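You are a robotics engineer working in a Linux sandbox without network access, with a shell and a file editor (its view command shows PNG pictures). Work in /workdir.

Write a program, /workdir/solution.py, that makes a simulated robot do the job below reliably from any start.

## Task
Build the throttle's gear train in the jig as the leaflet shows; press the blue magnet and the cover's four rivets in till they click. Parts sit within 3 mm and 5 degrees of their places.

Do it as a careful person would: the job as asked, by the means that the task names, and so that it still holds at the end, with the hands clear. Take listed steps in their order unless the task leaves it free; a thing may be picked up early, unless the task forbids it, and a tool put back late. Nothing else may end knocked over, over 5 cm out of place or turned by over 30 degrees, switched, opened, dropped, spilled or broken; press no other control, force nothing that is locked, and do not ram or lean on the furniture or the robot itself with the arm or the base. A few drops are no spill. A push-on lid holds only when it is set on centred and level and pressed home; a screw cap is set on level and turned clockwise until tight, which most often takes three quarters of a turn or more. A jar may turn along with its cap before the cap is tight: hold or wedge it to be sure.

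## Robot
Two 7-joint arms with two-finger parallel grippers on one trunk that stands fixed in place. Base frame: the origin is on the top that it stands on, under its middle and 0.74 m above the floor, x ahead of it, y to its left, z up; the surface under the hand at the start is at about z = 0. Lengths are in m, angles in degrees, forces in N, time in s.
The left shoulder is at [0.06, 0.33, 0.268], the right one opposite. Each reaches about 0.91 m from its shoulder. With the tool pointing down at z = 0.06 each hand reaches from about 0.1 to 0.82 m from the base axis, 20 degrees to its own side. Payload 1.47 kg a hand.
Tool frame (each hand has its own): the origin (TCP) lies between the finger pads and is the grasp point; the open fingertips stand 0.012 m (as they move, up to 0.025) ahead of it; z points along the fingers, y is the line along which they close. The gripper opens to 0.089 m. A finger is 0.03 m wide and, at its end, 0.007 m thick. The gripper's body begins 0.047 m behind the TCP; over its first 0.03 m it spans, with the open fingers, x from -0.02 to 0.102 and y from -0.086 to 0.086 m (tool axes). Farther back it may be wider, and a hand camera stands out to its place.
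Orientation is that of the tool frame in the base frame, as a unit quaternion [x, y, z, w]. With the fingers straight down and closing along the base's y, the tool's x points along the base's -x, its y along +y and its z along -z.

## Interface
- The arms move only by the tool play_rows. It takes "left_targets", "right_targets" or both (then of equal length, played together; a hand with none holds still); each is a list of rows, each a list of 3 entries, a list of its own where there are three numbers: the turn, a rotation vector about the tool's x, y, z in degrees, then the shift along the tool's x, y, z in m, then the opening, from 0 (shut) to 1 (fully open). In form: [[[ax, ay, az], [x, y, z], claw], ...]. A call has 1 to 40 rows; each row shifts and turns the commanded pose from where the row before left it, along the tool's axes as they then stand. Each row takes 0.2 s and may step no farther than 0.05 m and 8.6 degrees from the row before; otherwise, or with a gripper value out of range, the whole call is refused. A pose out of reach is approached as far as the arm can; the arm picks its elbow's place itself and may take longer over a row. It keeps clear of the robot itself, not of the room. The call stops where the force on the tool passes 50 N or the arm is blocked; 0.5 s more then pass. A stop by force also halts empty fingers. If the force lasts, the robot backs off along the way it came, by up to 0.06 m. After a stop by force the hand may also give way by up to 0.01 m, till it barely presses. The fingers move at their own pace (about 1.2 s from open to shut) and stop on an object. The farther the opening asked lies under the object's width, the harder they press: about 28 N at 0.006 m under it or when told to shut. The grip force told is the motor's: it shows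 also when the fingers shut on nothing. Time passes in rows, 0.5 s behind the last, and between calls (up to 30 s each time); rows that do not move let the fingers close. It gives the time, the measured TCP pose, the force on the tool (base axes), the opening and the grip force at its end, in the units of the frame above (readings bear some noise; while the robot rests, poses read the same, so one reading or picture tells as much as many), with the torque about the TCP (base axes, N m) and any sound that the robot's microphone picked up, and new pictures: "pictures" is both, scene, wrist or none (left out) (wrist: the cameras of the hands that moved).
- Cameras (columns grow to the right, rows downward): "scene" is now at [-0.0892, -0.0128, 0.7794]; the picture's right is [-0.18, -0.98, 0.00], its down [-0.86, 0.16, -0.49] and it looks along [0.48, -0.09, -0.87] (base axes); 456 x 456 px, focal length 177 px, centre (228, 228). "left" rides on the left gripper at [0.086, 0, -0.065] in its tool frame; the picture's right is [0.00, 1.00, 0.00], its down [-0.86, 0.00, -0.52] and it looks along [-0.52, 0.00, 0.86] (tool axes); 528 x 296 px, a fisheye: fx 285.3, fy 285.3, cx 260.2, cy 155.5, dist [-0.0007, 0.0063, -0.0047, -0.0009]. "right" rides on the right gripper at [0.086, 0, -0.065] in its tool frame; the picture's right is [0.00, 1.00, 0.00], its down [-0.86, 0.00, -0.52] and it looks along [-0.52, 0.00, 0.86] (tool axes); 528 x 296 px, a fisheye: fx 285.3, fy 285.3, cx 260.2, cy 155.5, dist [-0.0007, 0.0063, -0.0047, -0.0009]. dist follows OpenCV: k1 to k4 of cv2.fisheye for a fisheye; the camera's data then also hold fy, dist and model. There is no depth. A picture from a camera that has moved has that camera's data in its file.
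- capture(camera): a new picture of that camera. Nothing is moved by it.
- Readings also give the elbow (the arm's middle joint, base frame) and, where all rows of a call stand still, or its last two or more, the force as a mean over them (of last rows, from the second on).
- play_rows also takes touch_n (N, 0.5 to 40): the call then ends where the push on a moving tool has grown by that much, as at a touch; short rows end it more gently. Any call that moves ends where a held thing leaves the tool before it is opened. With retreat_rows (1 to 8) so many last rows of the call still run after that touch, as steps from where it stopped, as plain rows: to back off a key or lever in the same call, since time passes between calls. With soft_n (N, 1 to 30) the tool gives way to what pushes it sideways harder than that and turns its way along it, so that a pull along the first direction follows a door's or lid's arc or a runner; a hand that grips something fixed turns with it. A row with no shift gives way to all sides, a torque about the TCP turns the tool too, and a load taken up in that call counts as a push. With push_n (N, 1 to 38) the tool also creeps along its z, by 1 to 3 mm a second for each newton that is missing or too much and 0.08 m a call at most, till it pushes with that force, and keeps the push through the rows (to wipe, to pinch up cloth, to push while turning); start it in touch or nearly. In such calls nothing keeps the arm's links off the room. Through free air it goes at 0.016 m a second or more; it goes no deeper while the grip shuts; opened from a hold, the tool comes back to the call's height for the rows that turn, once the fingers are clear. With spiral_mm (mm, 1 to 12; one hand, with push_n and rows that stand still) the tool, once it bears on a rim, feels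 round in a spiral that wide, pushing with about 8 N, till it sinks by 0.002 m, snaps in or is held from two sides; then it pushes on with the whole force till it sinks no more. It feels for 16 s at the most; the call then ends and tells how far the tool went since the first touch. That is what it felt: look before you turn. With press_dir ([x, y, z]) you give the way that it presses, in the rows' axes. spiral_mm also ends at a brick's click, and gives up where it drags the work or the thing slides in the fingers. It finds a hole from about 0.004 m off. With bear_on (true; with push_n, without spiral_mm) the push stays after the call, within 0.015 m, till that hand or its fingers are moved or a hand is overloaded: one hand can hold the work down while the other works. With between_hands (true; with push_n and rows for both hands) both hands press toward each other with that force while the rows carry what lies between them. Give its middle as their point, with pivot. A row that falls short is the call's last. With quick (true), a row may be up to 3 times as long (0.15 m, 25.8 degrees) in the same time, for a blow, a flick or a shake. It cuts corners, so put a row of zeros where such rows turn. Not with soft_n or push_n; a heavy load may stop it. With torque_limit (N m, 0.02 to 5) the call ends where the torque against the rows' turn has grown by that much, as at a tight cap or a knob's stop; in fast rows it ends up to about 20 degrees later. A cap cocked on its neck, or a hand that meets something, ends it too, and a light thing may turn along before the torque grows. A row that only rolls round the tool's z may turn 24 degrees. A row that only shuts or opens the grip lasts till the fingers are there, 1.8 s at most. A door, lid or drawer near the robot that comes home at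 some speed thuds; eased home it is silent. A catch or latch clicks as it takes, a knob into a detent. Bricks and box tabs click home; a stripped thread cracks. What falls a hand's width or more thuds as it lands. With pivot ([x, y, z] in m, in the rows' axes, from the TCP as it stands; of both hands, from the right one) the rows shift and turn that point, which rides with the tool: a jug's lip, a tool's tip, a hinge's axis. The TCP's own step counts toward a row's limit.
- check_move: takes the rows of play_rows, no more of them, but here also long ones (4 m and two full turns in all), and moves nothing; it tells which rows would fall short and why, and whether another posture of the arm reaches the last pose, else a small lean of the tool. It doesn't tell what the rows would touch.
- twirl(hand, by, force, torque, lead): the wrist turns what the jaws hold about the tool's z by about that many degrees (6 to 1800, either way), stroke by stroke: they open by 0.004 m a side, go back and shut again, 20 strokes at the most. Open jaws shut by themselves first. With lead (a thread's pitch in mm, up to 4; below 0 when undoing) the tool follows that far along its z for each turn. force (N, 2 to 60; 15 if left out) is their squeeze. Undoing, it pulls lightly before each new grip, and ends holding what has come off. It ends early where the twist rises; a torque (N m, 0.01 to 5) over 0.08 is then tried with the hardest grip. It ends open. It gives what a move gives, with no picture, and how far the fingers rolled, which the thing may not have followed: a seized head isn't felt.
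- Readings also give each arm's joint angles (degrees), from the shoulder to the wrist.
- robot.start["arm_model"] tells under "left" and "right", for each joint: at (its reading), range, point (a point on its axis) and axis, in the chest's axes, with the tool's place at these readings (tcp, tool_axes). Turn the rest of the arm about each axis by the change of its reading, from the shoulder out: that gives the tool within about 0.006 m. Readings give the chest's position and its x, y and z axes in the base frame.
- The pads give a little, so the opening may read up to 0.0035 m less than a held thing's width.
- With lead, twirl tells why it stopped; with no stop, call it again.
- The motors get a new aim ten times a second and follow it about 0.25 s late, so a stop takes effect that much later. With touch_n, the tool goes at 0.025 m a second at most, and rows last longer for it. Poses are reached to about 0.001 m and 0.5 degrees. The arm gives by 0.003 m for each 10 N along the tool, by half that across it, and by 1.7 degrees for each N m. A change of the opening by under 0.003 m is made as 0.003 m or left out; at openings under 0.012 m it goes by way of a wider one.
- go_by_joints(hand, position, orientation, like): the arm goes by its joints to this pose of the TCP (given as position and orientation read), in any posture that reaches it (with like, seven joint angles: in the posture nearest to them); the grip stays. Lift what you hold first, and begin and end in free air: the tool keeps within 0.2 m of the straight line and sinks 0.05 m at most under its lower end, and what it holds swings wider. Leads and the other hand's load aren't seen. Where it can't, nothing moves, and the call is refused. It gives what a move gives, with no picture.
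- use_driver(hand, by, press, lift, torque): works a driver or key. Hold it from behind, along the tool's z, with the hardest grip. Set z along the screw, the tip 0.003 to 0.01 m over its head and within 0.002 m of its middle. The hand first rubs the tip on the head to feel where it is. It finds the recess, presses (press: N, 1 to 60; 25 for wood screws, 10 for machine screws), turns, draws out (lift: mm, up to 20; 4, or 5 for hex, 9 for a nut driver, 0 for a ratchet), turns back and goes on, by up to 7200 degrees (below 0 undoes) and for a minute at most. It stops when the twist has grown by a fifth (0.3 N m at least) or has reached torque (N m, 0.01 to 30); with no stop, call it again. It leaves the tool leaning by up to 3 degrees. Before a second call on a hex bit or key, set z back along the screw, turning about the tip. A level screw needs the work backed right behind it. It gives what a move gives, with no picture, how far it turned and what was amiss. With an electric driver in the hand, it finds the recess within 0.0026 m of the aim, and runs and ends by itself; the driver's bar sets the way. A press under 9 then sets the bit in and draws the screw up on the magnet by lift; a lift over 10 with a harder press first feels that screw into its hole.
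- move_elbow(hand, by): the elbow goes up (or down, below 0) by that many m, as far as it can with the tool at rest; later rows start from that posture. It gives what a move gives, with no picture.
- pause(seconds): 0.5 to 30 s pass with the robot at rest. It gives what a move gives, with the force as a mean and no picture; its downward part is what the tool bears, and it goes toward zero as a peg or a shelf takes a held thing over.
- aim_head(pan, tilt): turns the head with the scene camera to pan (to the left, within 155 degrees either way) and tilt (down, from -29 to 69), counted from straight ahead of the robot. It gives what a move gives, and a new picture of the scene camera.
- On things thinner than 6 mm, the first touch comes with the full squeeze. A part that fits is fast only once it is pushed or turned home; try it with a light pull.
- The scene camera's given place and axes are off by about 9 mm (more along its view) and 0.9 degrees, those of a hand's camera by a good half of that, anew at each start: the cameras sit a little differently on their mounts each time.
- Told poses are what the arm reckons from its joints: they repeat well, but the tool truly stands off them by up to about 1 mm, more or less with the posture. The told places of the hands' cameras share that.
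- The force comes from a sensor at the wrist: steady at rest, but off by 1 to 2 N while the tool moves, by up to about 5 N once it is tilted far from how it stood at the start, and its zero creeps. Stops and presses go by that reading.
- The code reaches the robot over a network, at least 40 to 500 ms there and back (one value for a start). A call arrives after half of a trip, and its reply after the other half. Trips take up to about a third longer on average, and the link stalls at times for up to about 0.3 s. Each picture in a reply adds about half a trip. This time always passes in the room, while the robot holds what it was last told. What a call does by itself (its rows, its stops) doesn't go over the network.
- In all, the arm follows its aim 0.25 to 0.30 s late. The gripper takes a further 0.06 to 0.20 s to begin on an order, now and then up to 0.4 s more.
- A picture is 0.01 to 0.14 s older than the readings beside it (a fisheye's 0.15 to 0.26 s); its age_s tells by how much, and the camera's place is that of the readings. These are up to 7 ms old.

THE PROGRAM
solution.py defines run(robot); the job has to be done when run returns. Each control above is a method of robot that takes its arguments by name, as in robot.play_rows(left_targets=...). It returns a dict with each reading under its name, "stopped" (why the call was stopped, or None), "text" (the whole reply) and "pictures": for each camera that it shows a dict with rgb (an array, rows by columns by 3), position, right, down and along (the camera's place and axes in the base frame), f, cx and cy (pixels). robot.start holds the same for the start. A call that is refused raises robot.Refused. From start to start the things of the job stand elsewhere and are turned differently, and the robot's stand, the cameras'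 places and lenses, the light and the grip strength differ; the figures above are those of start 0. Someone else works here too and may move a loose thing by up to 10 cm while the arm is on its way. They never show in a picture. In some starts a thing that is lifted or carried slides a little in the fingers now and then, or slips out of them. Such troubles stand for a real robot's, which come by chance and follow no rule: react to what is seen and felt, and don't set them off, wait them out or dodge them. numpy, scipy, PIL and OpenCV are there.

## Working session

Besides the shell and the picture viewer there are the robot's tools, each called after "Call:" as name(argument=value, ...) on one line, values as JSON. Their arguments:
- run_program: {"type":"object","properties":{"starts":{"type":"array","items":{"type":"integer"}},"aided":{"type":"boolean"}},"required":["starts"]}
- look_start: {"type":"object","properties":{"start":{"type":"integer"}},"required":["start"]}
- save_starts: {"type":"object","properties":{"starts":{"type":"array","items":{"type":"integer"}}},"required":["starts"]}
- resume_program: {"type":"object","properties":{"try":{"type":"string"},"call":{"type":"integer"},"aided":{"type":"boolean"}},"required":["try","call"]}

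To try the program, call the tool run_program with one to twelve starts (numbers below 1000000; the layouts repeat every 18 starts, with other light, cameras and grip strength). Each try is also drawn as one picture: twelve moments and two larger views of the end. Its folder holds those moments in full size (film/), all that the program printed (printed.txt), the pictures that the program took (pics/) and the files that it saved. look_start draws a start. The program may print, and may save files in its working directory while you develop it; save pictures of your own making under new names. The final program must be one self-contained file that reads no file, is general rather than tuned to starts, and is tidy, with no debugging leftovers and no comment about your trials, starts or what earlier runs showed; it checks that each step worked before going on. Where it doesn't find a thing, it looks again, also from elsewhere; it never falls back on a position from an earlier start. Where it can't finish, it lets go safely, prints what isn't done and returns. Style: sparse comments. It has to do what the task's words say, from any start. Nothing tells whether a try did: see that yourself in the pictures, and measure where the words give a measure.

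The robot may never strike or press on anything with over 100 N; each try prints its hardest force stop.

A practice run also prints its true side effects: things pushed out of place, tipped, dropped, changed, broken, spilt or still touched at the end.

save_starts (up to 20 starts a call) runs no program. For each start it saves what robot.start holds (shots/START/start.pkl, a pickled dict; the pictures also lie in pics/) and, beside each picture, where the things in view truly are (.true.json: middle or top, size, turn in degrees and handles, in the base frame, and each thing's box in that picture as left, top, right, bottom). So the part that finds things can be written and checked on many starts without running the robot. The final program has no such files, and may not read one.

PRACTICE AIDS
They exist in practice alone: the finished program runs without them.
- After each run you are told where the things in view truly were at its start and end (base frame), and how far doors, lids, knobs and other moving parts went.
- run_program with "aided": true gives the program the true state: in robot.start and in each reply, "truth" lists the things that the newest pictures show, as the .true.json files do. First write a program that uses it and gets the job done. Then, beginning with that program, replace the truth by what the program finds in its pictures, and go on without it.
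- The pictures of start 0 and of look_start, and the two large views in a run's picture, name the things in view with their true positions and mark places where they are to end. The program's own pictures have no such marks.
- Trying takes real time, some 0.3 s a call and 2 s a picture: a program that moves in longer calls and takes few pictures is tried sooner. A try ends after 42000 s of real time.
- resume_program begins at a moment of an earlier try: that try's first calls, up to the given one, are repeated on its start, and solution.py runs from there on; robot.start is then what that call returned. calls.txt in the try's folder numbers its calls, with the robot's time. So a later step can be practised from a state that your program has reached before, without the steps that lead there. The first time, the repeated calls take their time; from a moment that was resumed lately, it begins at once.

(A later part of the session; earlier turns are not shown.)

```bash
cd /workdir && cat src/d_parts.py src/e_vision.py
```

```text
# ---------------------------------------------------------------- the loose parts

# Round parts from the foot up, as they stand when fitted: (z0, z1, radius, colour) in mm.
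PROFILES = {
    'motor': [(0, 2, 14.5, 'grey'), (2, 7, 14.5, 'black'), (7, 50, 14.5, 'grey'), (50, 64, 5.5, 'brass')],
    'axle': [(0, 46, 3, 'grey')],
    'spring': [(0, 12, 15.3, 'brass')],
    'gear': [(0, 7.5, 28, 'orange'), (7.5, 16, 9.7, 'orange')],
    'magnet': [(0, 13, 9.8, 'blue')],
    'idler': [(0, 12, 6.9, 'ivory'), (12, 18, 20, 'ivory'), (18, 27, 7.2, 'ivory')],
    'rivet': [(0, 16, 2.9, 'red'), (16, 26, 7, 'red')],
}
BORES = {'spring': (12.9, 12.9), 'gear': (4, 4), 'magnet': (4, 6.5), 'idler': (2.2, 2.2)}
# How far the teeth show beyond each section's body.
TEETH = {'idler': (1.5, 1.7, -0.3)}
# Tilts at which a round part can lie on the bench, the usual one first.
RESTS = {'motor': (0, 90, 180), 'axle': (90, 0), 'spring': (0, 90), 'gear': (0, 180, 155), 'magnet': (0, 180, 90),
         'idler': (0, 42, 180, 147), 'rivet': (90, 76, 110, 180)}
PLAIN = ('white', 'ivory', 'grey', 'black')
EAR_TOP, COVER_TOP, PLUG_TOP, PLUG_Y = 25.5, 47, 69, 26
COVER = (egg(0, COVER_TOP, 36, 27) + [prism(0, PLUG_Y, COVER_TOP, PLUG_TOP, 9.5, 17)]
         + [prism(0, y, 22, EAR_TOP, abs(x), 0, 8.2) for x, y in POSTS[:2]])
HOLDER = [prism(40, 312.6, 0, 20, 25, 50), prism(40, 312.6, 0, 3, 25, 67)] + [prism(40, y, 3, 6, r=4) for y in (254, 371)]
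RACK = [prism(-80, -202, 0, 20, 20, 78), prism(-80, -202, 0, 3, 20, 94)] + [prism(-80, y, 3, 6, r=4) for y in (-115, -289)]
AXLE_STAND, HOLDER_TOP = mm(41, 347.5, 6), 20
# Where each part goes, and the height of its foot as it first meets the jig, as it is let go and when it is home.
SEATS = {'motor': ([(0, MOTOR_Y)], FLOOR, 44, 42), 'axle': ([(0, AXLE_Y)], BOSS_TOP, 72, 72),
         'spring': ([(0, 0)], SHAFT_TOP, 78, 78), 'gear': ([(0, 0)], SHAFT_TOP, 90, 90),
         'magnet': ([(0, 0)], SHAFT_TOP, 107, 106), 'idler': ([(0, AXLE_Y)], 118, 86, 86),
         'cover': ([(0, 0)], 119, 78, 78), 'rivet': (POSTS, 103.5, 97.5, 89)}
SNAPS = ('magnet', 'rivet')
# Where something stands out of a fitted part's middle: the opening that clears it and the height of the face to feel.
FACES = {'spring': (25.5, 12), 'gear': (26, 6.3), 'idler': (21, 18), 'cover': (46, 46.4)}
LEAFLET_SLOPE = Pose(mm(-94, 0, 0), turn([0, 1, 0], 29.3))
LEAFLET = placed(LEAFLET_SLOPE, [prism(38, y, 0, 303, 40, 43) for y in range(-172, 173, 86)])
BENCH = (-400, 430, -620, 690)


def circle(x, y, z, r, n=20):
    return ring(mm(x, y, z), r * MM / np.cos(np.pi / n) ** 0.6, n)[0]


def oblong(x, y, z, hx, hy):
    return mm(*[(x + i * hx, y + j * hy, z) for i in (-1, 1) for j in (-1, 1)])


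class Part:
    """A part of round profile; its frame lies in the middle of its foot."""

    pose = grasp = last_seen = seat = hand = width = down = None
    fitted = racked = clicked = sought = False
    failures = decoys = ()
    relaid = 0

    def __init__(self, name):
        self.name, self.profile = name, PROFILES[name]
        self.height = self.profile[-1][1]
        self.middle = mm(0, 0, self.height / 2)
        self.colours = list(dict.fromkeys(section[3] for section in reversed(self.profile)))
        self.shape = [prism(0, 0, z0, z1, r=r) for z0, z1, r, _ in self.profile]
        self.rims = [(circle(0, 0, z0, r + teeth), circle(0, 0, z1, r + teeth))
                     for (z0, z1, r, _), teeth in zip(self.profile, TEETH.get(name, (0,) * 4))]

    @property
    def missing(self):
        return self.pose is None and self.grasp is None

    def lose(self, near):
        self.pose = self.grasp = None
        self.fitted = self.racked = self.sought = False
        self.last_seen = near

    def prisms(self):
        return placed(self.pose, self.shape)

    def outline(self):
        return np.vstack([rim for pair in self.rims for rim in pair])

    def lowest(self, pose):
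        sine = np.hypot(*pose.axis[:2])
        return pose.p[2] + MM * min(z * pose.axis[2] - r * sine for z0, z1, r, _ in self.profile for z in (z0, z1))

    def rests(self):
        poses = [Pose(R=turn(UP, yaw) @ turn([0, 1, 0], tilt)) for tilt in RESTS[self.name]
                 for yaw in (range(0, 360, 24) if tilt % 180 else [0])]
        return [pose.moved(-UP * self.lowest(pose)) for pose in poses]

    def usual(self, pose):
        return abs(angle(pose.axis, UP) - RESTS[self.name][0]) < 3

    def faces(self, eye, up):
        """Convex patches (points, colour, amount) as seen from the eye, the hindmost first."""
        level, out = eye[2] / MM, []
        outward, sight = unit(self.rims[0][0] * [1, 1, 0]), unit(eye - self.middle)
        lit = (outward @ sight > 0) & ((2 * (outward @ sight)[:, None] * outward - sight) @ up > -0.25)
        for (z0, z1, _, colour), rims in sorted(zip(self.profile, self.rims),
                                                key=lambda s: -abs(level - (s[0][0] + s[0][1]) / 2)):
            out.append((np.vstack(rims), colour, {'grey': 0.35, 'ivory': 0.75}.get(colour, 1)))
            if colour in PLAIN and lit.sum() > 1:
                out.append((np.vstack([rim[lit] for rim in rims]), colour, 1))
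            if not z0 < level < z1:
                out.append((rims[int(level > z0)], colour, 1))
        if self.name in BORES and not 0 < level < self.height:
            ends = [circle(0, 0, z, r) for z, r in zip((0, self.height), BORES[self.name])]
            out.append((np.vstack(ends), 'through', 0) if self.name == 'spring' else (ends[int(level > 0)], None, 0))
        return out


class Cover(Part):
    """Its frame lies over the shaft, level with its lower edge."""

    def __init__(self):
        self.name, self.profile, self.colours = 'cover', None, ['black', 'white']
        self.height, self.middle, self.shape = PLUG_TOP, mm(0, PLUG_Y, 30), COVER
        self.rims = [np.vstack([circle(0, y, z, r, 32) for z in (0, COVER_TOP) for y, r in ((0, 36), (MOTOR_Y, 27))]),
                     np.vstack([oblong(0, PLUG_Y, z, 9.5, 17) for z in (COVER_TOP, PLUG_TOP)])]
        self.ears = [np.vstack([circle(f * x, y, z, 8.2, 14) for f in (0.6, 1) for z in (22, EAR_TOP)]) for x, y in POSTS]

    def outline(self):
        return np.vstack([self.rims[0][::2], self.rims[1]] + [ear[28::2] for ear in self.ears])

    def lowest(self, pose):
        return (pose @ self.outline())[:, 2].min()

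    def rests(self):
        return [flat(0, 0, yaw) for yaw in range(0, 360, 15)]

    def usual(self, pose):
        return True

    def faces(self, eye, up):
        holes = [np.vstack([circle(x, y, z, 3.6, 12) for z in (22, EAR_TOP)]) for x, y in POSTS]
        return ([(ear, 'black', 1) for ear in self.ears] + [(hole, 'through', 0) for hole in holes]
                + [(self.rims[0], 'black', 1), (oblong(0, -13.9, COVER_TOP, 9.5, 14.4), 'white', 0.85),
                   (self.rims[1], 'black', 1)])


# ---------------------------------------------------------------- seeing the parts

def ramp(x, middle, span):
    return np.clip(0.5 + (x - middle) / span, 0, 1).astype(np.float32)


def shades(view):
    """For each colour of the job, how much each pixel shows it; the mat sets the white balance."""
    if view.shades is None:
        r, g, b = view.rgb.astype(np.float32).transpose(2, 0, 1)
        mat = (b > 1.3 * r) & (g > 1.1 * r) & (b > g) & (b < 1.7 * g) & (g > 25)
        gain = [48, 76, 96] / np.median(view.rgb[mat], 0) if mat.mean() > 0.03 else 1
        colour = cv2.GaussianBlur((view.rgb * gain).astype(np.float32), (0, 0), 0.6)
        r, g, b = colour.transpose(2, 0, 1)
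        warmth = (r - b) / (r + b + 20)
        core = cv2.GaussianBlur(colour * np.maximum(r - b, 0.1)[..., None] ** 2, (0, 0), 1.3)
        hue = (core[..., 1] - core[..., 2]) / np.maximum(core[..., 0] - core[..., 2], 1e-6)
        neutral = ramp(warmth, -0.15, 0.16) * (1 - ramp(warmth, 0.15, 0.15))
        view.shades = {
            'red': ramp(warmth, 0.25, 0.4) * (hue < 0.13),
            'orange': ramp(warmth, 0.3, 0.4) * ramp(r, 60, 40) * (hue >= 0.13) * (hue < 0.54),
            'brass': ramp((r + g - 2 * b) / (r + g + 2 * b + 60), 0.11, 0.12) * ramp(b, 115, -30) * (hue >= 0.54),
            'blue': ramp((b - 1.2 * g - 0.3 * r) / (b + 25), 0.1, 0.22),
            'white': ramp(np.minimum(r, b), 105, 70) * neutral,
            'ivory': ramp(warmth, -0.1, 0.14) * ramp(warmth, 0.17, -0.1) * ramp(g, 40, 24),
            'grey': neutral * ramp(g, 40, 24),
            'black': ramp(75 - b - 1.5 * np.abs(b - r), 5, 36),
            'mat': 1 - ramp(warmth, -0.13, 0.14),
        }
    return view.shades


def fill(image, uv, value, scale=1):
    corners = np.rint(((np.clip(uv, -3000, 3000) + 0.5) * scale - 0.5) * 16).astype(np.int32)
    cv2.fillConvexPoly(image, cv2.convexHull(corners), value, cv2.LINE_8, 4)


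def silhouette(view, prisms, grow=0.0):
    """The pixels that the prisms cover."""
    mask = np.zeros(view.grey.shape, np.uint8)
    around = np.round(ring((0, 0, 0), 1, 16)[1], 9)
    for frame, size in prisms:
        rim = np.sign(around) * size[:3] + around * (size[3] + grow)
        points = frame @ np.vstack([rim + UP * f * (size[2] + grow) for f in np.linspace(-1, 1, 5)])
        ahead = unit(points - view.eye) @ view.told.axis > 0.05
        if ahead.sum() > 2:
            fill(mask, view.project(points[ahead]), 1)
    return mask > 0


def finger_mask(view):
    near = silhouette(view, placed(view.tool, finger_prisms(view.width)), 3 * MM)
    dark = cv2.dilate((shades(view)['black'] > 0.5).astype(np.uint8), np.ones((3, 3))) > 0
    return near & dark


class Sighting:
    """The piece of a picture around a part, to be compared with drawings of that part."""

    def __init__(self, cell, view, part, pose, margin=8 * MM):
        self.view, self.part = view, part
        outline = pose @ part.outline()
        uv = view.project(outline)
        self.pixel = norm(outline.mean(0) - view.eye) / view.focal[0]
        self.low = np.clip(uv.min(0) - margin / self.pixel - 3, 0, view.size - 4).astype(int)
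        high = np.clip(uv.max(0) + margin / self.pixel + 4, self.low + 4, view.size).astype(int)
        box = np.s_[self.low[1]:high[1], self.low[0]:high[0]]
        self.seen = np.dstack([shades(view)[colour][box] for colour in part.colours])
        probes, middle = 0.85 * outline + 0.15 * outline.mean(0), unit(outline.mean(0) - view.eye)

        def nearby(solids):
            return [(frame, size) for frame, size in solids
                    if norm(np.cross(frame.p - view.eye, middle)) < norm(size[:3]) + size[3] + 0.12]

        front = [solid for solid in nearby(cell.solids([part])) if hidden([solid], view.eye, probes[::3]).any()]
        covered = silhouette(view, front, MM)[box]
        if covered.any():
            near = outline[~hidden(placed(pose, part.shape), view.eye, outline)]
            pixels = np.argwhere(covered)[:, ::-1] + self.low
            depth = np.linalg.norm(near - view.eye, axis=1)[cKDTree(view.project(near)).query(pixels)[1]]
            grown = [(frame, size + mm(0, 0, 1, 1)) for frame, size in front]
            covered[covered] = hidden(grown, view.eye, view.eye + view.rays(pixels) * (depth[:, None] - 3 * MM))
        weight = 1.0 - (covered | finger_mask(view)[box])
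        coloured = [other for other in cell.parts if not set(other.colours) & set(PLAIN)]
        behind = silhouette(view, nearby(cell.solids([part] + coloured)), 1.5 * MM)[box]
        behind |= view.rays(np.mgrid[box][::-1].transpose(1, 2, 0))[..., 2] > -0.3
        self.weight = np.dstack([weight * (1 - 0.8 * behind * (colour in PLAIN)) for colour in part.colours])
        self.weight = self.weight.astype(np.float32)
        self.scale = 4 if weight.size < 6000 else 3 if weight.size < 20000 else 2
        self.share = float(view.inside(uv).mean() * self.mean(self.weight[..., :1], self.draw(pose).max(2, keepdims=True)))

    @staticmethod
    def mean(values, weights):
        return (values * weights).sum() / (weights.sum() + 1e-6)

    def draw(self, pose):
        h, w, n = self.seen.shape
        image = np.zeros((h * self.scale, w * self.scale, n), np.uint8)
        faces = self.part.faces(pose.inv() @ self.view.eye, pose.R[2])
        uv = self.view.project(pose @ np.vstack([face[0] for face in faces])) - self.low
        for (_, colour, amount), corners in zip(faces, np.split(uv, np.cumsum([len(face[0]) for face in faces]))):
            if colour == 'through':
                ends = [cv2.convexHull(end.astype(np.float32)) for end in np.split(corners, 2)]
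                area, corners = cv2.intersectConvexConvex(*ends)
                if area <= 0:
                    continue
            fill(image, corners.reshape(-1, 2), [255 * amount * (c == colour) for c in self.part.colours], self.scale)
        return cv2.resize(image, (w, h), interpolation=cv2.INTER_AREA).reshape(h, w, n) / np.float32(255)

    def residual(self, pose, blur):
        stride = max(1, int(blur * 1.3))
        return cv2.GaussianBlur((self.draw(pose) - self.seen) * self.weight, (0, 0), blur)[::stride, ::stride].ravel()

    def likeness(self, pose):
        """Overlap and total of drawing and picture near the part."""
        drawn = cv2.GaussianBlur(self.draw(pose), (0, 0), 0.8).reshape(self.seen.shape)
        near = cv2.dilate((drawn.max(2) > 0.1).astype(np.uint8), np.ones((3, 3)), iterations=int(3 * MM / self.pixel) + 1)
        w = self.weight ** 2 * near[..., None]
        return np.array([2 * (w * drawn * self.seen).sum(), (w * (drawn ** 2 + self.seen ** 2)).sum() + 4])

    def slide(self, pose, reach):
        """The pose shifted along the bench to where it matches best, and that match."""
        drawn, w = self.draw(pose), self.weight ** 2
        k = int(reach / self.pixel) + 1

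        def correlate(a, b):
            return cv2.matchTemplate(cv2.copyMakeBorder(a, k, k, k, k, cv2.BORDER_CONSTANT), b, cv2.TM_CCORR)

        score = 2 * correlate(w * self.seen, drawn) - correlate(w, drawn ** 2)
        row, column = np.unravel_index(score.argmax(), score.shape)
        middle = pose @ self.part.middle
        shift = self.view.on_level(self.view.project(middle) + [column - k, row - k], middle[2]) - middle
        return float(score.max()), pose.moved(shift)


def likeness(sightings, pose):
    overlap, total = sum(s.likeness(pose) for s in sightings)
    return overlap / total


def fit(sightings, vary, spreads, blurs=(2.0, 0.9)):
    """The best pose of the family vary(x), where x is in mm or degrees and expected within spreads."""
    x, prior = np.zeros(len(spreads)), 1 / np.array(spreads, float)
    for blur in blurs:
        def residual(x):
            pose = vary(x)
            return np.concatenate([s.residual(pose, blur) for s in sightings] + [x * prior])

        r = residual(x)
        for _ in range(7):
            J = np.stack([(residual(x + d) - residual(x - d)) / 0.8 for d in 0.4 * np.eye(len(x))], 1)
            step = np.linalg.solve(J.T @ J, -J.T @ r)
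            trials = [(residual(x + f * step), x + f * step) for f in (2.2, 1, 0.4)]
            better, moved = min(trials, key=lambda trial: trial[0] @ trial[0])
            if better @ better >= r @ r:
                break
            r, x, change = better, moved, np.abs(moved - x).max()
            if change < 0.05 * blur:
                break
    return vary(x)


def nudged(part, pose, x, y, yaw=0.0, tilt=0.0, lift=0.0):
    """The pose shifted, turned and tipped about the part's middle, at the same height over the bench."""
    across = np.cross(UP, pose.axis) if abs(pose.axis[2]) < 0.999 else pose.R[:, 1]
    new = pose.turned(turn(UP, yaw) @ turn(across, tilt), pose @ part.middle)
    return new.moved(mm(x, y, lift) + UP * (part.lowest(pose) - part.lowest(new)))


def shifted(part, pose, x):
    return pose.turned(Rot.from_rotvec(x[3:], degrees=True).as_matrix(), pose @ part.middle).moved(x[:3] * MM)


def locate(cell, part, views, spot, reach=0.012, floor=0.0):
    """Fits the part to the pictures near a spot; gives the likeness and the pose."""
    guesses = [pose.moved((spot - pose @ part.middle) * [1, 1, 0] + UP * floor) for pose in part.rests()]
    sightings = [Sighting(cell, view, part, guesses[0], reach + 0.5 * norm(part.middle)) for view in views]
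    first = max(sightings, key=lambda s: s.share / s.pixel)
    if first.share < 0.1:
        return 0.0, guesses[0]
    eyes = [view.eye - spot for view, s in zip(views, sightings) if s.share > 0.3]
    stereo = any(angle(a, b) > 18 for a in eyes for b in eyes)
    starts = []
    for _, pose in sorted((first.slide(pose, reach) for pose in guesses), key=lambda pair: -pair[0]):
        alike = [p for p in starts if abs(p.axis[2] - pose.axis[2]) < 0.01]
        if len(alike) < 2 and all(p.angle_to(pose) > 60 for p in alike):
            starts.append(pose)
    rests = [fit(sightings, lambda x: nudged(part, pose, *x), [30, 30, 60], (2.0,)) for pose in starts]
    rests.sort(key=lambda pose: (1 - likeness(sightings, pose)) * (0.75 if part.usual(pose) else 1))
    sightings = [Sighting(cell, view, part, rests[0]) for view in views]
    best = fit(sightings, lambda x: nudged(part, rests[0], *x), [30, 30, 60], (0.9,))
    score = likeness(sightings, best)
    if score < 0.4 or not stereo:
        return score, best
    plain = part.usual(best) and not floor
    bar = (1 - score) * (0.65 if plain else 1)
    others = [pose for k, pose in enumerate(rests) if k < 4 or part.usual(pose)]
    for pose in rests[:1] if plain and score > 0.96 or not part.profile else others:
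        free = fit(sightings, lambda x: shifted(part, pose, x), [30] * 6)
        odd = part.lowest(free) > 2.5 * MM or angle(free.axis, best.axis) > 7
        if part.profile and angle(free.axis, UP) < 8:
            upright = free.turned(swing(free.axis, UP), free @ part.middle)
            upright = fit(sightings, lambda x: upright.moved(x * MM), [30] * 3, (0.9,))
            free = max((upright, 0.75), (free, 1), key=lambda pair: (likeness(sightings, pair[0]) - 1) * pair[1])[0]
        miss = (1 - likeness(sightings, free)) * (0.75 if part.usual(free) and not plain else 1)
        if odd and part.lowest(free) > -2 * MM and miss < bar:
            best, bar = free, miss
    return likeness(sightings, best), best
```

```bash
cd /workdir && cat src/f_survey.py src/g_grips.py
```

```text
# ---------------------------------------------------------------- finding the parts

SURVEY = [(-130, 290), (90, 330), (100, 60), (-140, -20), (70, -270), (-130, -280)]
WIDER = [(-20, 450), (-20, -450), (-250, 130), (-250, -130), (150, -100), (-20, 170), (-20, -130),
         (220, 400), (220, -400), (-250, 450), (-250, -450)]
# The colour that gives a part away, the height of that patch and its area, in mm.
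SIGNS = {'motor': ('brass', 58, 110), 'axle': ('grey', 3, 200), 'spring': ('brass', 6, 350),
         'gear': ('orange', 8, 2400), 'magnet': ('blue', 7, 250), 'idler': ('white', 16, 1200),
         'cover': ('black', 35, 7500), 'rivet': ('red', 7, 240)}


def find_leaflet(cell):
    """The leaflet's stand, by its lower edge and its corners against the mat."""
    maps = [(view, (1 - 2 * shades(view)['mat']) * ~finger_mask(view) * ~silhouette(view, cell.fixtures['jig']))
            for view in cell.views]
    terms = []
    for length in (0.012, 0.06, 0.13):
        for ys, weight in ((np.arange(-200, 201, 10), 1), ([-205, -195, 195, 205], 0.5), ([-230, -220, 220, 230], -0.5)):
            terms.append((maps, LEAFLET_SLOPE @ np.array([[0, y * MM, length] for y in ys]), weight))
    terms.append((maps, mm(*[(x, y, 0) for x in (-100, -108) for y in range(-200, 201, 10)]), -1.5))
    return match(terms, cell.jig @ flat(0.28, 0), (0.12, 0.25), 0.005, range(-24, 25, 2))


def on_bench(cell, point):
    x, y, _ = (cell.jig.inv() @ point) / MM
    return BENCH[0] < x < BENCH[1] and BENCH[2] < y < BENCH[3] and point[0] > -0.03


def patches(cell, view, part):
    """Where the part's colour shows and no known thing accounts for it."""
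    colour, height, area = SIGNS[part.name]
    mask = shades(view)[colour] > (0.3 if colour == 'brass' else 0.5)
    kin = [p for other in cell.parts if other.pose is not None and other is not part
           and (colour in other.colours or colour in PLAIN) for p in other.prisms()]
    if colour in PLAIN:
        kin += MAST + cell.bases() + cell.fixtures['jig'] + cell.fixtures['racks'] + cell.fixtures['leaflet']
    mask &= ~silhouette(view, kin, 3 * MM) & ~finger_mask(view)
    joined = cv2.dilate(mask.astype(np.uint8), np.ones((3, 3)), iterations=2 * (colour == 'brass'))
    n, labels, stats, centres = cv2.connectedComponentsWithStats(joined)
    sizes, out = np.bincount(labels[mask], minlength=n), []
    supports = cell.supports()
    for size, uv in zip(sizes[1:], centres[1:]):
        if size <= 5:
            continue
        ray = view.on_level(uv, np.arange(130, -1, -2)[:, None] * MM)
        floors = [0.0] + list(ray[distance(supports, ray) < 0, 2][:1])
        for floor in floors:
            point = view.on_level(uv, floor + height * MM)
            ratio = size * (norm(point - view.eye) / view.focal[0] / MM) ** 2 / area
            if 0.15 < ratio < 3 and angle(view.eye - point, UP) < 58 and on_bench(cell, point):
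                if not hidden(cell.fixtures['leaflet'], view.eye, point[None])[0]:
                    out.append((point, min(ratio, 1 / ratio)))
    return out


def best_views(cell, views, spot, part, count=3):
    """The nearest pictures that show the spot well."""
    around, ranked = ring(spot, 0.01, 6)[0], []
    for view in views:
        if view.inside(view.project(spot), 12):
            seen = cell.sight(view, around, view.width, [part]).mean()
            if seen > 0.3:
                ranked.append((norm(view.eye - spot) * (2 - seen) * (1 + angle(view.eye - spot, UP) / 90), view))
    return [view for _, view in sorted(ranked, key=lambda pair: pair[0])[:count]]


def search(cell, part, views):
    """The part's best match in pictures already taken, as (likeness, pose)."""
    groups = []
    for view in views:
        for point, weight in patches(cell, view, part):
            group = next((g for g in groups if norm(g[0] - point) < 0.015 + 0.3 * norm(part.middle)), None)
            if group is None:
                groups.append([point, weight])
            else:
                group[:] = (group[0] * group[1] + point * weight) / (group[1] + weight), group[1] + weight
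    found = []
    for spot, _ in sorted(groups, key=lambda g: -g[1])[:5]:
        good = best_views(cell, views, spot, part)
        if good:
            floor = max(0.0, round(spot[2] - SIGNS[part.name][1] * MM, 3))
            score, pose = locate(cell, part, good, spot, 0.012 + 0.6 * norm(part.middle), floor)
            found.append((score - 0.25 * sum(norm(pose @ part.middle - p) < 0.02 for p in part.decoys), pose))
            if found[-1][0] > 0.85:
                break
    return max(found, key=lambda pair: pair[0], default=(0, None))


def search_all(cell):
    for part in cell.parts:
        if part.missing:
            score, pose = search(cell, part, cell.views)
            if score > 0.55:
                part.pose = pose


def review(cell, view):
    """Follows a loose part that has been shoved, and forgets the place of one that is gone."""
    for part in cell.parts:
        if part.pose is None or part.fitted or part.racked:
            continue
        middle, reach = part.pose @ part.middle, np.abs(part.outline()[:, 0]).max()
        if norm(middle - view.eye) < 0.45 and angle(view.eye - middle, UP) < 55:
            sighting = Sighting(cell, view, part, part.pose, reach + 3 * MM)
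            if sighting.share > 0.6 and view.inside(view.project(middle), 20):
                pose = sighting.slide(part.pose, reach)[1]
                score = likeness([sighting], pose)
                if score < 0.35:
                    print(f'the {part.name} is no longer where it was')
                    part.lose(middle)
                elif score > 0.7 and norm(pose.p - part.pose.p) > 8 * MM:
                    note('shoved', part.name, round(score, 2), np.round((pose.p - part.pose.p) / MM), versus(cell, part, pose))
                    part.pose = pose


def seek(cell, spots, wanted):
    """Looks at one spot after the other till the wanted parts are found."""
    for spot in spots:
        if not any(part.missing for part in wanted):
            break
        try:
            review(cell, cell.look_at(spot, 0.38, (0, 15, 30), avoid=[view.eye for view in cell.views]))
        except Trouble:
            continue
        search_all(cell)
    for part in wanted:
        part.sought = True


def find_lost(cell, needed):
    """Looks once for each part that has gone missing, and again for the one that is needed now."""
    needed.sought = False
    for part in cell.parts:
        if part.missing and not part.sought:
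            near = [part.last_seen * [1, 1, 0] + mm(x, y, 0) for x, y in ((0, 0), (0, 0), (-90, 0), (90, 0))
                    if part.last_seen is not None]
            cell.views = []
            seek(cell, near + [cell.jig @ mm(x, y, 0) for x, y in SURVEY + WIDER], [part])
    if needed.missing:
        needed.decoys = ()
        raise Trouble(f'the {needed.name} is nowhere to be seen')


def survey(cell):
    cell.fixtures['racks'] = placed(cell.jig, HOLDER + RACK)
    cell.parts = [Cover()] + [Part(name) for name in ['gear', 'idler', 'magnet', 'spring', 'motor', 'axle'] + 4 * ['rivet']]
    axle = cell.part('axle')
    axle.pose, axle.racked = cell.jig @ Pose(AXLE_STAND), True
    for spots in (SURVEY, WIDER):
        for x, y in spots:
            try:
                cell.look_at(cell.jig @ mm(x, y, 0), 0.41, (0, 15))
            except Trouble as trouble:
                print('survey:', trouble)
        score, leaflet = find_leaflet(cell)
        if score > 4:
            break
    else:
        raise Trouble('the leaflet was not found')
    cell.fixtures['leaflet'] = placed(leaflet, LEAFLET)
    search_all(cell)
    seek(cell, [cell.jig @ mm(x, y, 0) for x, y in WIDER + SURVEY], cell.parts)
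    cell.unseen = []
# ---------------------------------------------------------------- choosing a grip

# Sections of a part's profile that the fingers may hold, with a cost for each.
HOLDS = {'motor': {2: 0}, 'axle': {0: 0}, 'spring': {0: 0}, 'gear': {1: 0, 0: 6}, 'magnet': {0: 0},
         'idler': {2: 0, 1: 6, 0: 6}, 'rivet': {1: 0, 0: 6}}
# Tilts at which a part may be put down to be taken anew, the best first.
LAYS = {'motor': (0, 90), 'axle': (90,), 'spring': (0,), 'gear': (0, 25, 45), 'magnet': (0, 90),
        'idler': (0, 42, 60, 75), 'rivet': (90,), 'cover': (0,)}
SPINS = range(0, 360, 15)
HOVER = 0.045


class Grip:
    """The tool's pose in the part's frame, and the turns about the part's axis at which to try it."""

    def __init__(self, tool, width, cost, spins):
        self.tool, self.width, self.cost, self.spins = tool, width, cost, spins
        self.name = (round(width / MM), round(angle(tool.axis, -UP) / 15))


def levelled(pose):
    """The same pose of a round part, spun so that its y is level."""
    y = unit(np.cross(UP, pose.axis)) if abs(pose.axis[2]) < 0.9999 else pose.R[:, 1]
    return Pose(pose.p, np.array([np.cross(y, pose.axis), y, pose.axis]).T)


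def side_grip(part, section, pitch, pose):
    """The best place for the pads on a section, clear of the part's wider sections and the bench."""
    z0, z1, radius, _ = part.profile[section]
    R, width = tool_axes(0, pitch), 2 * radius * MM
    depths, brim = ((4, 7), 0.3) if radius > 5 else ((1.4, 4, 7), 0.8)
    z, across, depth = (v.ravel() for v in np.meshgrid(np.arange(z0 + 1, z1, 0.5), np.arange(-13, 13.1), depths))
    tips = (np.outer(z, UP) - np.outer(across, R[:, 0]) + np.outer(depth, R[:, 2]))
    line = np.outer(np.arange(z0 + 0.25, z1, 0.5), UP)
    touch = []
    for error in np.array([-1, 1]) * (0.5 + 0.8 * abs(pose.axis[2])):
        on_pad = (line + [error, 0, 0] - tips[:, None]) @ R
        inside = (np.abs(on_pad[..., 0]) < 14.5) & (on_pad[..., 2] < -brim) & (on_pad[..., 2] > -30)
        touch.append(0.5 * inside.sum(1))
    touch = np.minimum(*touch)
    edge = np.array([(x, y * radius, -back) for x in np.linspace(-15, 15, 11) for y in (-1, 1) for back in (0, 8, 20)])
    points = (tips[:, None] + edge @ R.T) * MM
    broader = [solid for solid, other in zip(part.shape, part.profile) if other[2] > radius + 1]
    room = np.minimum(distance(broader, points), (pose @ points)[..., 2]).min(1)
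    want = min(z1 - z0 - 1, 21 if part.name == 'axle' and abs(pose.axis[2]) > 0.9 else 9)
    score = np.minimum(touch, want) + 0.12 * points[..., 2].min(1) / MM - 0.02 * np.abs(across)
    score += 0.6 * np.minimum(room / MM, 2)
    score[(room < 0.9 * MM) | (touch < min(0.45 * want, 4))] = -np.inf
    best = score.argmax()
    if np.isfinite(score[best]):
        return Pose(tips[best] * MM - R[:, 2] * tip_reach(width), R), width, 4 * max(0, 1 - touch[best] / want)


def rough_grips(part, lying):
    """Grips askew across the whole of a lying part, which are good enough to move it."""
    points, out = lying @ part.outline(), []
    for yaw in heading(lying.axis) + np.array([-130, -110, -90, -70, -50, 50, 70, 90, 110, 130]):
        ahead, closing = turn(UP, yaw).T[:2]
        across = points @ closing
        ends = np.array([points[np.abs(across - end) < 0.3 * MM].mean(0) for end in (across.min(), across.max())])
        width, middle = np.ptp(across), ends.mean(0)
        skew = angle(ends[1] - ends[0], closing)
        for pitch in range(-60, 46, 15) if skew < 27 and width < 0.075 else ():
            R = tool_axes(yaw, pitch)
            height = max(part.lowest(lying) + 1.7 * MM, middle[2] - 9 * MM) + 15 * MM * abs(R[2, 0])
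            tips = middle + UP * (height - middle[2]) + np.outer(np.arange(-20, 21) * MM, ahead)
            on_pad = (ends - tips[:, None]) @ R
            margin = np.minimum(15 * MM - np.abs(on_pad[..., 0]), -on_pad[..., 2]).min(1)
            good = np.flatnonzero(margin > min(3 * MM, margin.max() - 0.1 * MM))
            for k in {good[0], good[-1]} if margin.max() > 1.4 * MM else ():
                tool = lying.inv() @ Pose(tips[k] - R[:, 2] * tip_reach(width), R)
                out.append(Grip(tool, width, 12 + (pitch / 50) ** 2 + skew / 10 - margin[k] / (3 * MM), [0]))
    return out


def grips(part, lying):
    """The ways to hold the part when it lies like that, the best first."""
    out = []
    if not part.profile:
        for yaw, width, cost in ((0, 34, 0.7), (90, 19, 0), (180, 34, 0.7), (270, 19, 0)):
            for pitch in (0, -15, 15, -30, 30):
                R = tool_axes(yaw, pitch)
                tool = Pose(mm(0, PLUG_Y, 54 + abs(pitch) / 7) - R[:, 2] * tip_reach(width * MM), R)
                out.append(Grip(tool, width * MM, cost + abs(pitch) / 9, [0]))
        return sorted(out, key=lambda grip: grip.cost)
    upright = abs(lying.axis[2]) > 0.985
    for section, cost in HOLDS[part.name].items():
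        for pitch in range(-165, 181, 15):
            for side in (0,) if upright else (0, 180):
                pose = lying @ flat(0, 0, side)
                slant = angle(pose.R @ tool_axes(0, pitch)[:, 2], -UP)
                found = side_grip(part, section, pitch, pose) if slant < 78 else None
                if found:
                    spins = SPINS if upright else [side + k for k in (0, -10, 10, -20, 20, -45, 45, -70, 70)]
                    awkward = (slant / 50) ** 2 + (min(abs(pitch), 90) / 50) ** 2 + 1.2 * (pitch != 0)
                    out.append(Grip(*found[:2], cost + found[2] + awkward, spins))
    if abs(lying.axis[2]) < 0.45:
        out += rough_grips(part, lying)
    return sorted(out, key=lambda grip: grip.cost)


def wider(width, margin):
    return min(max(width + 2 * margin * MM, 0.013), FULL_OPEN)


class Station:
    """A tool pose with the arm, the way and the posture from which to come down to it."""

    def __init__(self, cost, index, arm, tool, way, posture, opening):
        self.cost, self.index, self.arm, self.tool = cost, index, arm, tool
        self.way, self.posture, self.opening = way, posture, opening


def stations(cell, part, tools, costs, width, openings, rise, arms, aslant=False, least=MM):
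    """For each arm the best of these tool poses that it can come down to, from above or along the fingers."""
    tries = [(k, UP) for k, tool in enumerate(tools) if tool.axis[2] < 0.05]
    tries += [(k, unit(0.2 * UP - tools[k].axis)) for k, _ in tries if aslant and tools[k].axis[2] > -0.94]
    options = []
    for n, opening in enumerate(openings):
        room = np.full(len(tries), 0.02)
        for f, size in ((0, opening), (0, width + MM), (0.3, opening), (0.6, opening), (1, opening)):
            free = np.flatnonzero(room > least)
            if len(free):
                poses = [tools[tries[i][0]].moved(tries[i][1] * f * rise) for i in free]
                room[free] = np.minimum(room[free], cell.hand_room(poses, size, [part]))
        for (k, way), gap in zip(tries, room):
            if gap > least:
                cost = 0.6 * n + 3 * max(0, 1 - gap / (5 * MM)) ** 2 + 4 * (tools[k].axis[2] > -0.2) + 0.5 * (way is not UP)
                options.append((costs[k] + cost, k, way, opening))
        tries = [option for option, gap in zip(tries, room) if gap < 3 * MM]
    best = []
    for arm in arms if options else ():
        ranked = cell.ranked(arm, [tools[option[1]] for option in options], [option[0] for option in options])[:16]
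        if ranked:
            hovers = [tools[options[i][1]].moved(options[i][2] * rise) for _, i, _ in ranked]
            high, strain = arm.chain.solve(hovers, [q for _, _, q in ranked], 16)
            room = cell.arm_room(arm, high, cell.parking(cell.other(arm)))
            total = np.where(room > 0, [cost for cost, _, _ in ranked] + 0.3 * strain, np.inf)
            if np.isfinite(total.min()):
                _, k, way, opening = options[ranked[total.argmin()][1]]
                best.append(Station(total.min(), k, arm, tools[k], way, high[total.argmin()], opening))
    return sorted(best, key=lambda station: station.cost)


def put_stations(cell, part, tool, width, targets, rise, arms, least=MM):
    return stations(cell, part, [pose @ tool for pose, _ in targets], [cost for _, cost in targets],
                    width, [wider(width, 2.5)], rise, arms, least=least)


class Plan:
    def __init__(self, cost, grip, source, spin, pick):
        self.cost, self.grip, self.source, self.spin, self.pick = cost, grip, source, spin, pick


def plan_move(cell, part, sources, targets, rise, most=np.inf):
    """The best arm and grip to bring the part from a source to a target; both are (pose, cost)."""
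    best = None
    for grip in grips(part, sources[0][0]):
        if grip.cost > min(best.cost - 0.8 if best else np.inf, most):
            break
        options = [(pose, spin, cost) for pose, cost in sources for spin in grip.spins[:max(1, 24 // len(sources))]]
        tools = [pose @ flat(0, 0, spin) @ grip.tool for pose, spin, _ in options]
        costs = [option[2] + 8 * tool.R[2, 1] ** 2 + (tool.R[2, 0] < -0.3) * 0.4 for tool, option in zip(tools, options)]
        picks = {pick.arm: pick for pick in stations(
            cell, part, tools, costs, grip.width, [wider(grip.width, 6), wider(grip.width, 2.5)], HOVER,
            cell.arms.values(), aslant=len(sources) == 1 and not part.racked)}
        for put in put_stations(cell, part, grip.tool, grip.width, targets, rise, picks) if picks else ():
            pick = picks[put.arm]
            cost = grip.cost + pick.cost + put.cost + 2 * part.failures.count((put.arm.hand, grip.name))
            if best is None or cost < best.cost:
                best = Plan(cost, grip, *options[pick.index][:2], pick)
    return best


def free_spots(cell, part, count):
    """Spots of the bench with room for the part, with costs that favour much room and the middle."""
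    spots = plane_grid(flat(0.33, 0, 0, 0.005), 0.18, 0.45, 0.03).reshape(-1, 3)
    spots = spots[[on_bench(cell, spot) for spot in spots]]
    room = np.minimum(*[distance(cell.solids([part]) + cell.bases(), spots + UP * z, reach=0.2) for z in (0, 0.06)])
    room -= np.linalg.norm(part.outline() - part.middle, axis=1).max()
    costs = 3 * np.maximum(0, 1 - room / 0.07) ** 2 + 100 * (room < 0.012) + (spots[:, 1] / 0.3) ** 2
    costs += (np.maximum(0, 0.22 - spots[:, 0]) / 0.08) ** 2
    out = []
    while len(out) < count and costs.min() < 100:
        out.append((spots[costs.argmin()], costs.min()))
        costs = costs + 100 * (np.linalg.norm(spots - out[-1][0], axis=1) < 0.07)
    return out


def on_spot(part, R, spot):
    pose = Pose(R=R)
    return pose.moved((spot - pose @ part.middle) * [1, 1, 0] - UP * part.lowest(pose))


def free_places(cell, part, tilt):
    turns = [levelled(Pose(R=turn(UP, yaw) @ turn([0, 1, 0], tilt))).R for yaw in range(0, 360, 30)]
    return [(on_spot(part, R, spot), cost) for spot, cost in free_spots(cell, part, 7) for R in turns]
```

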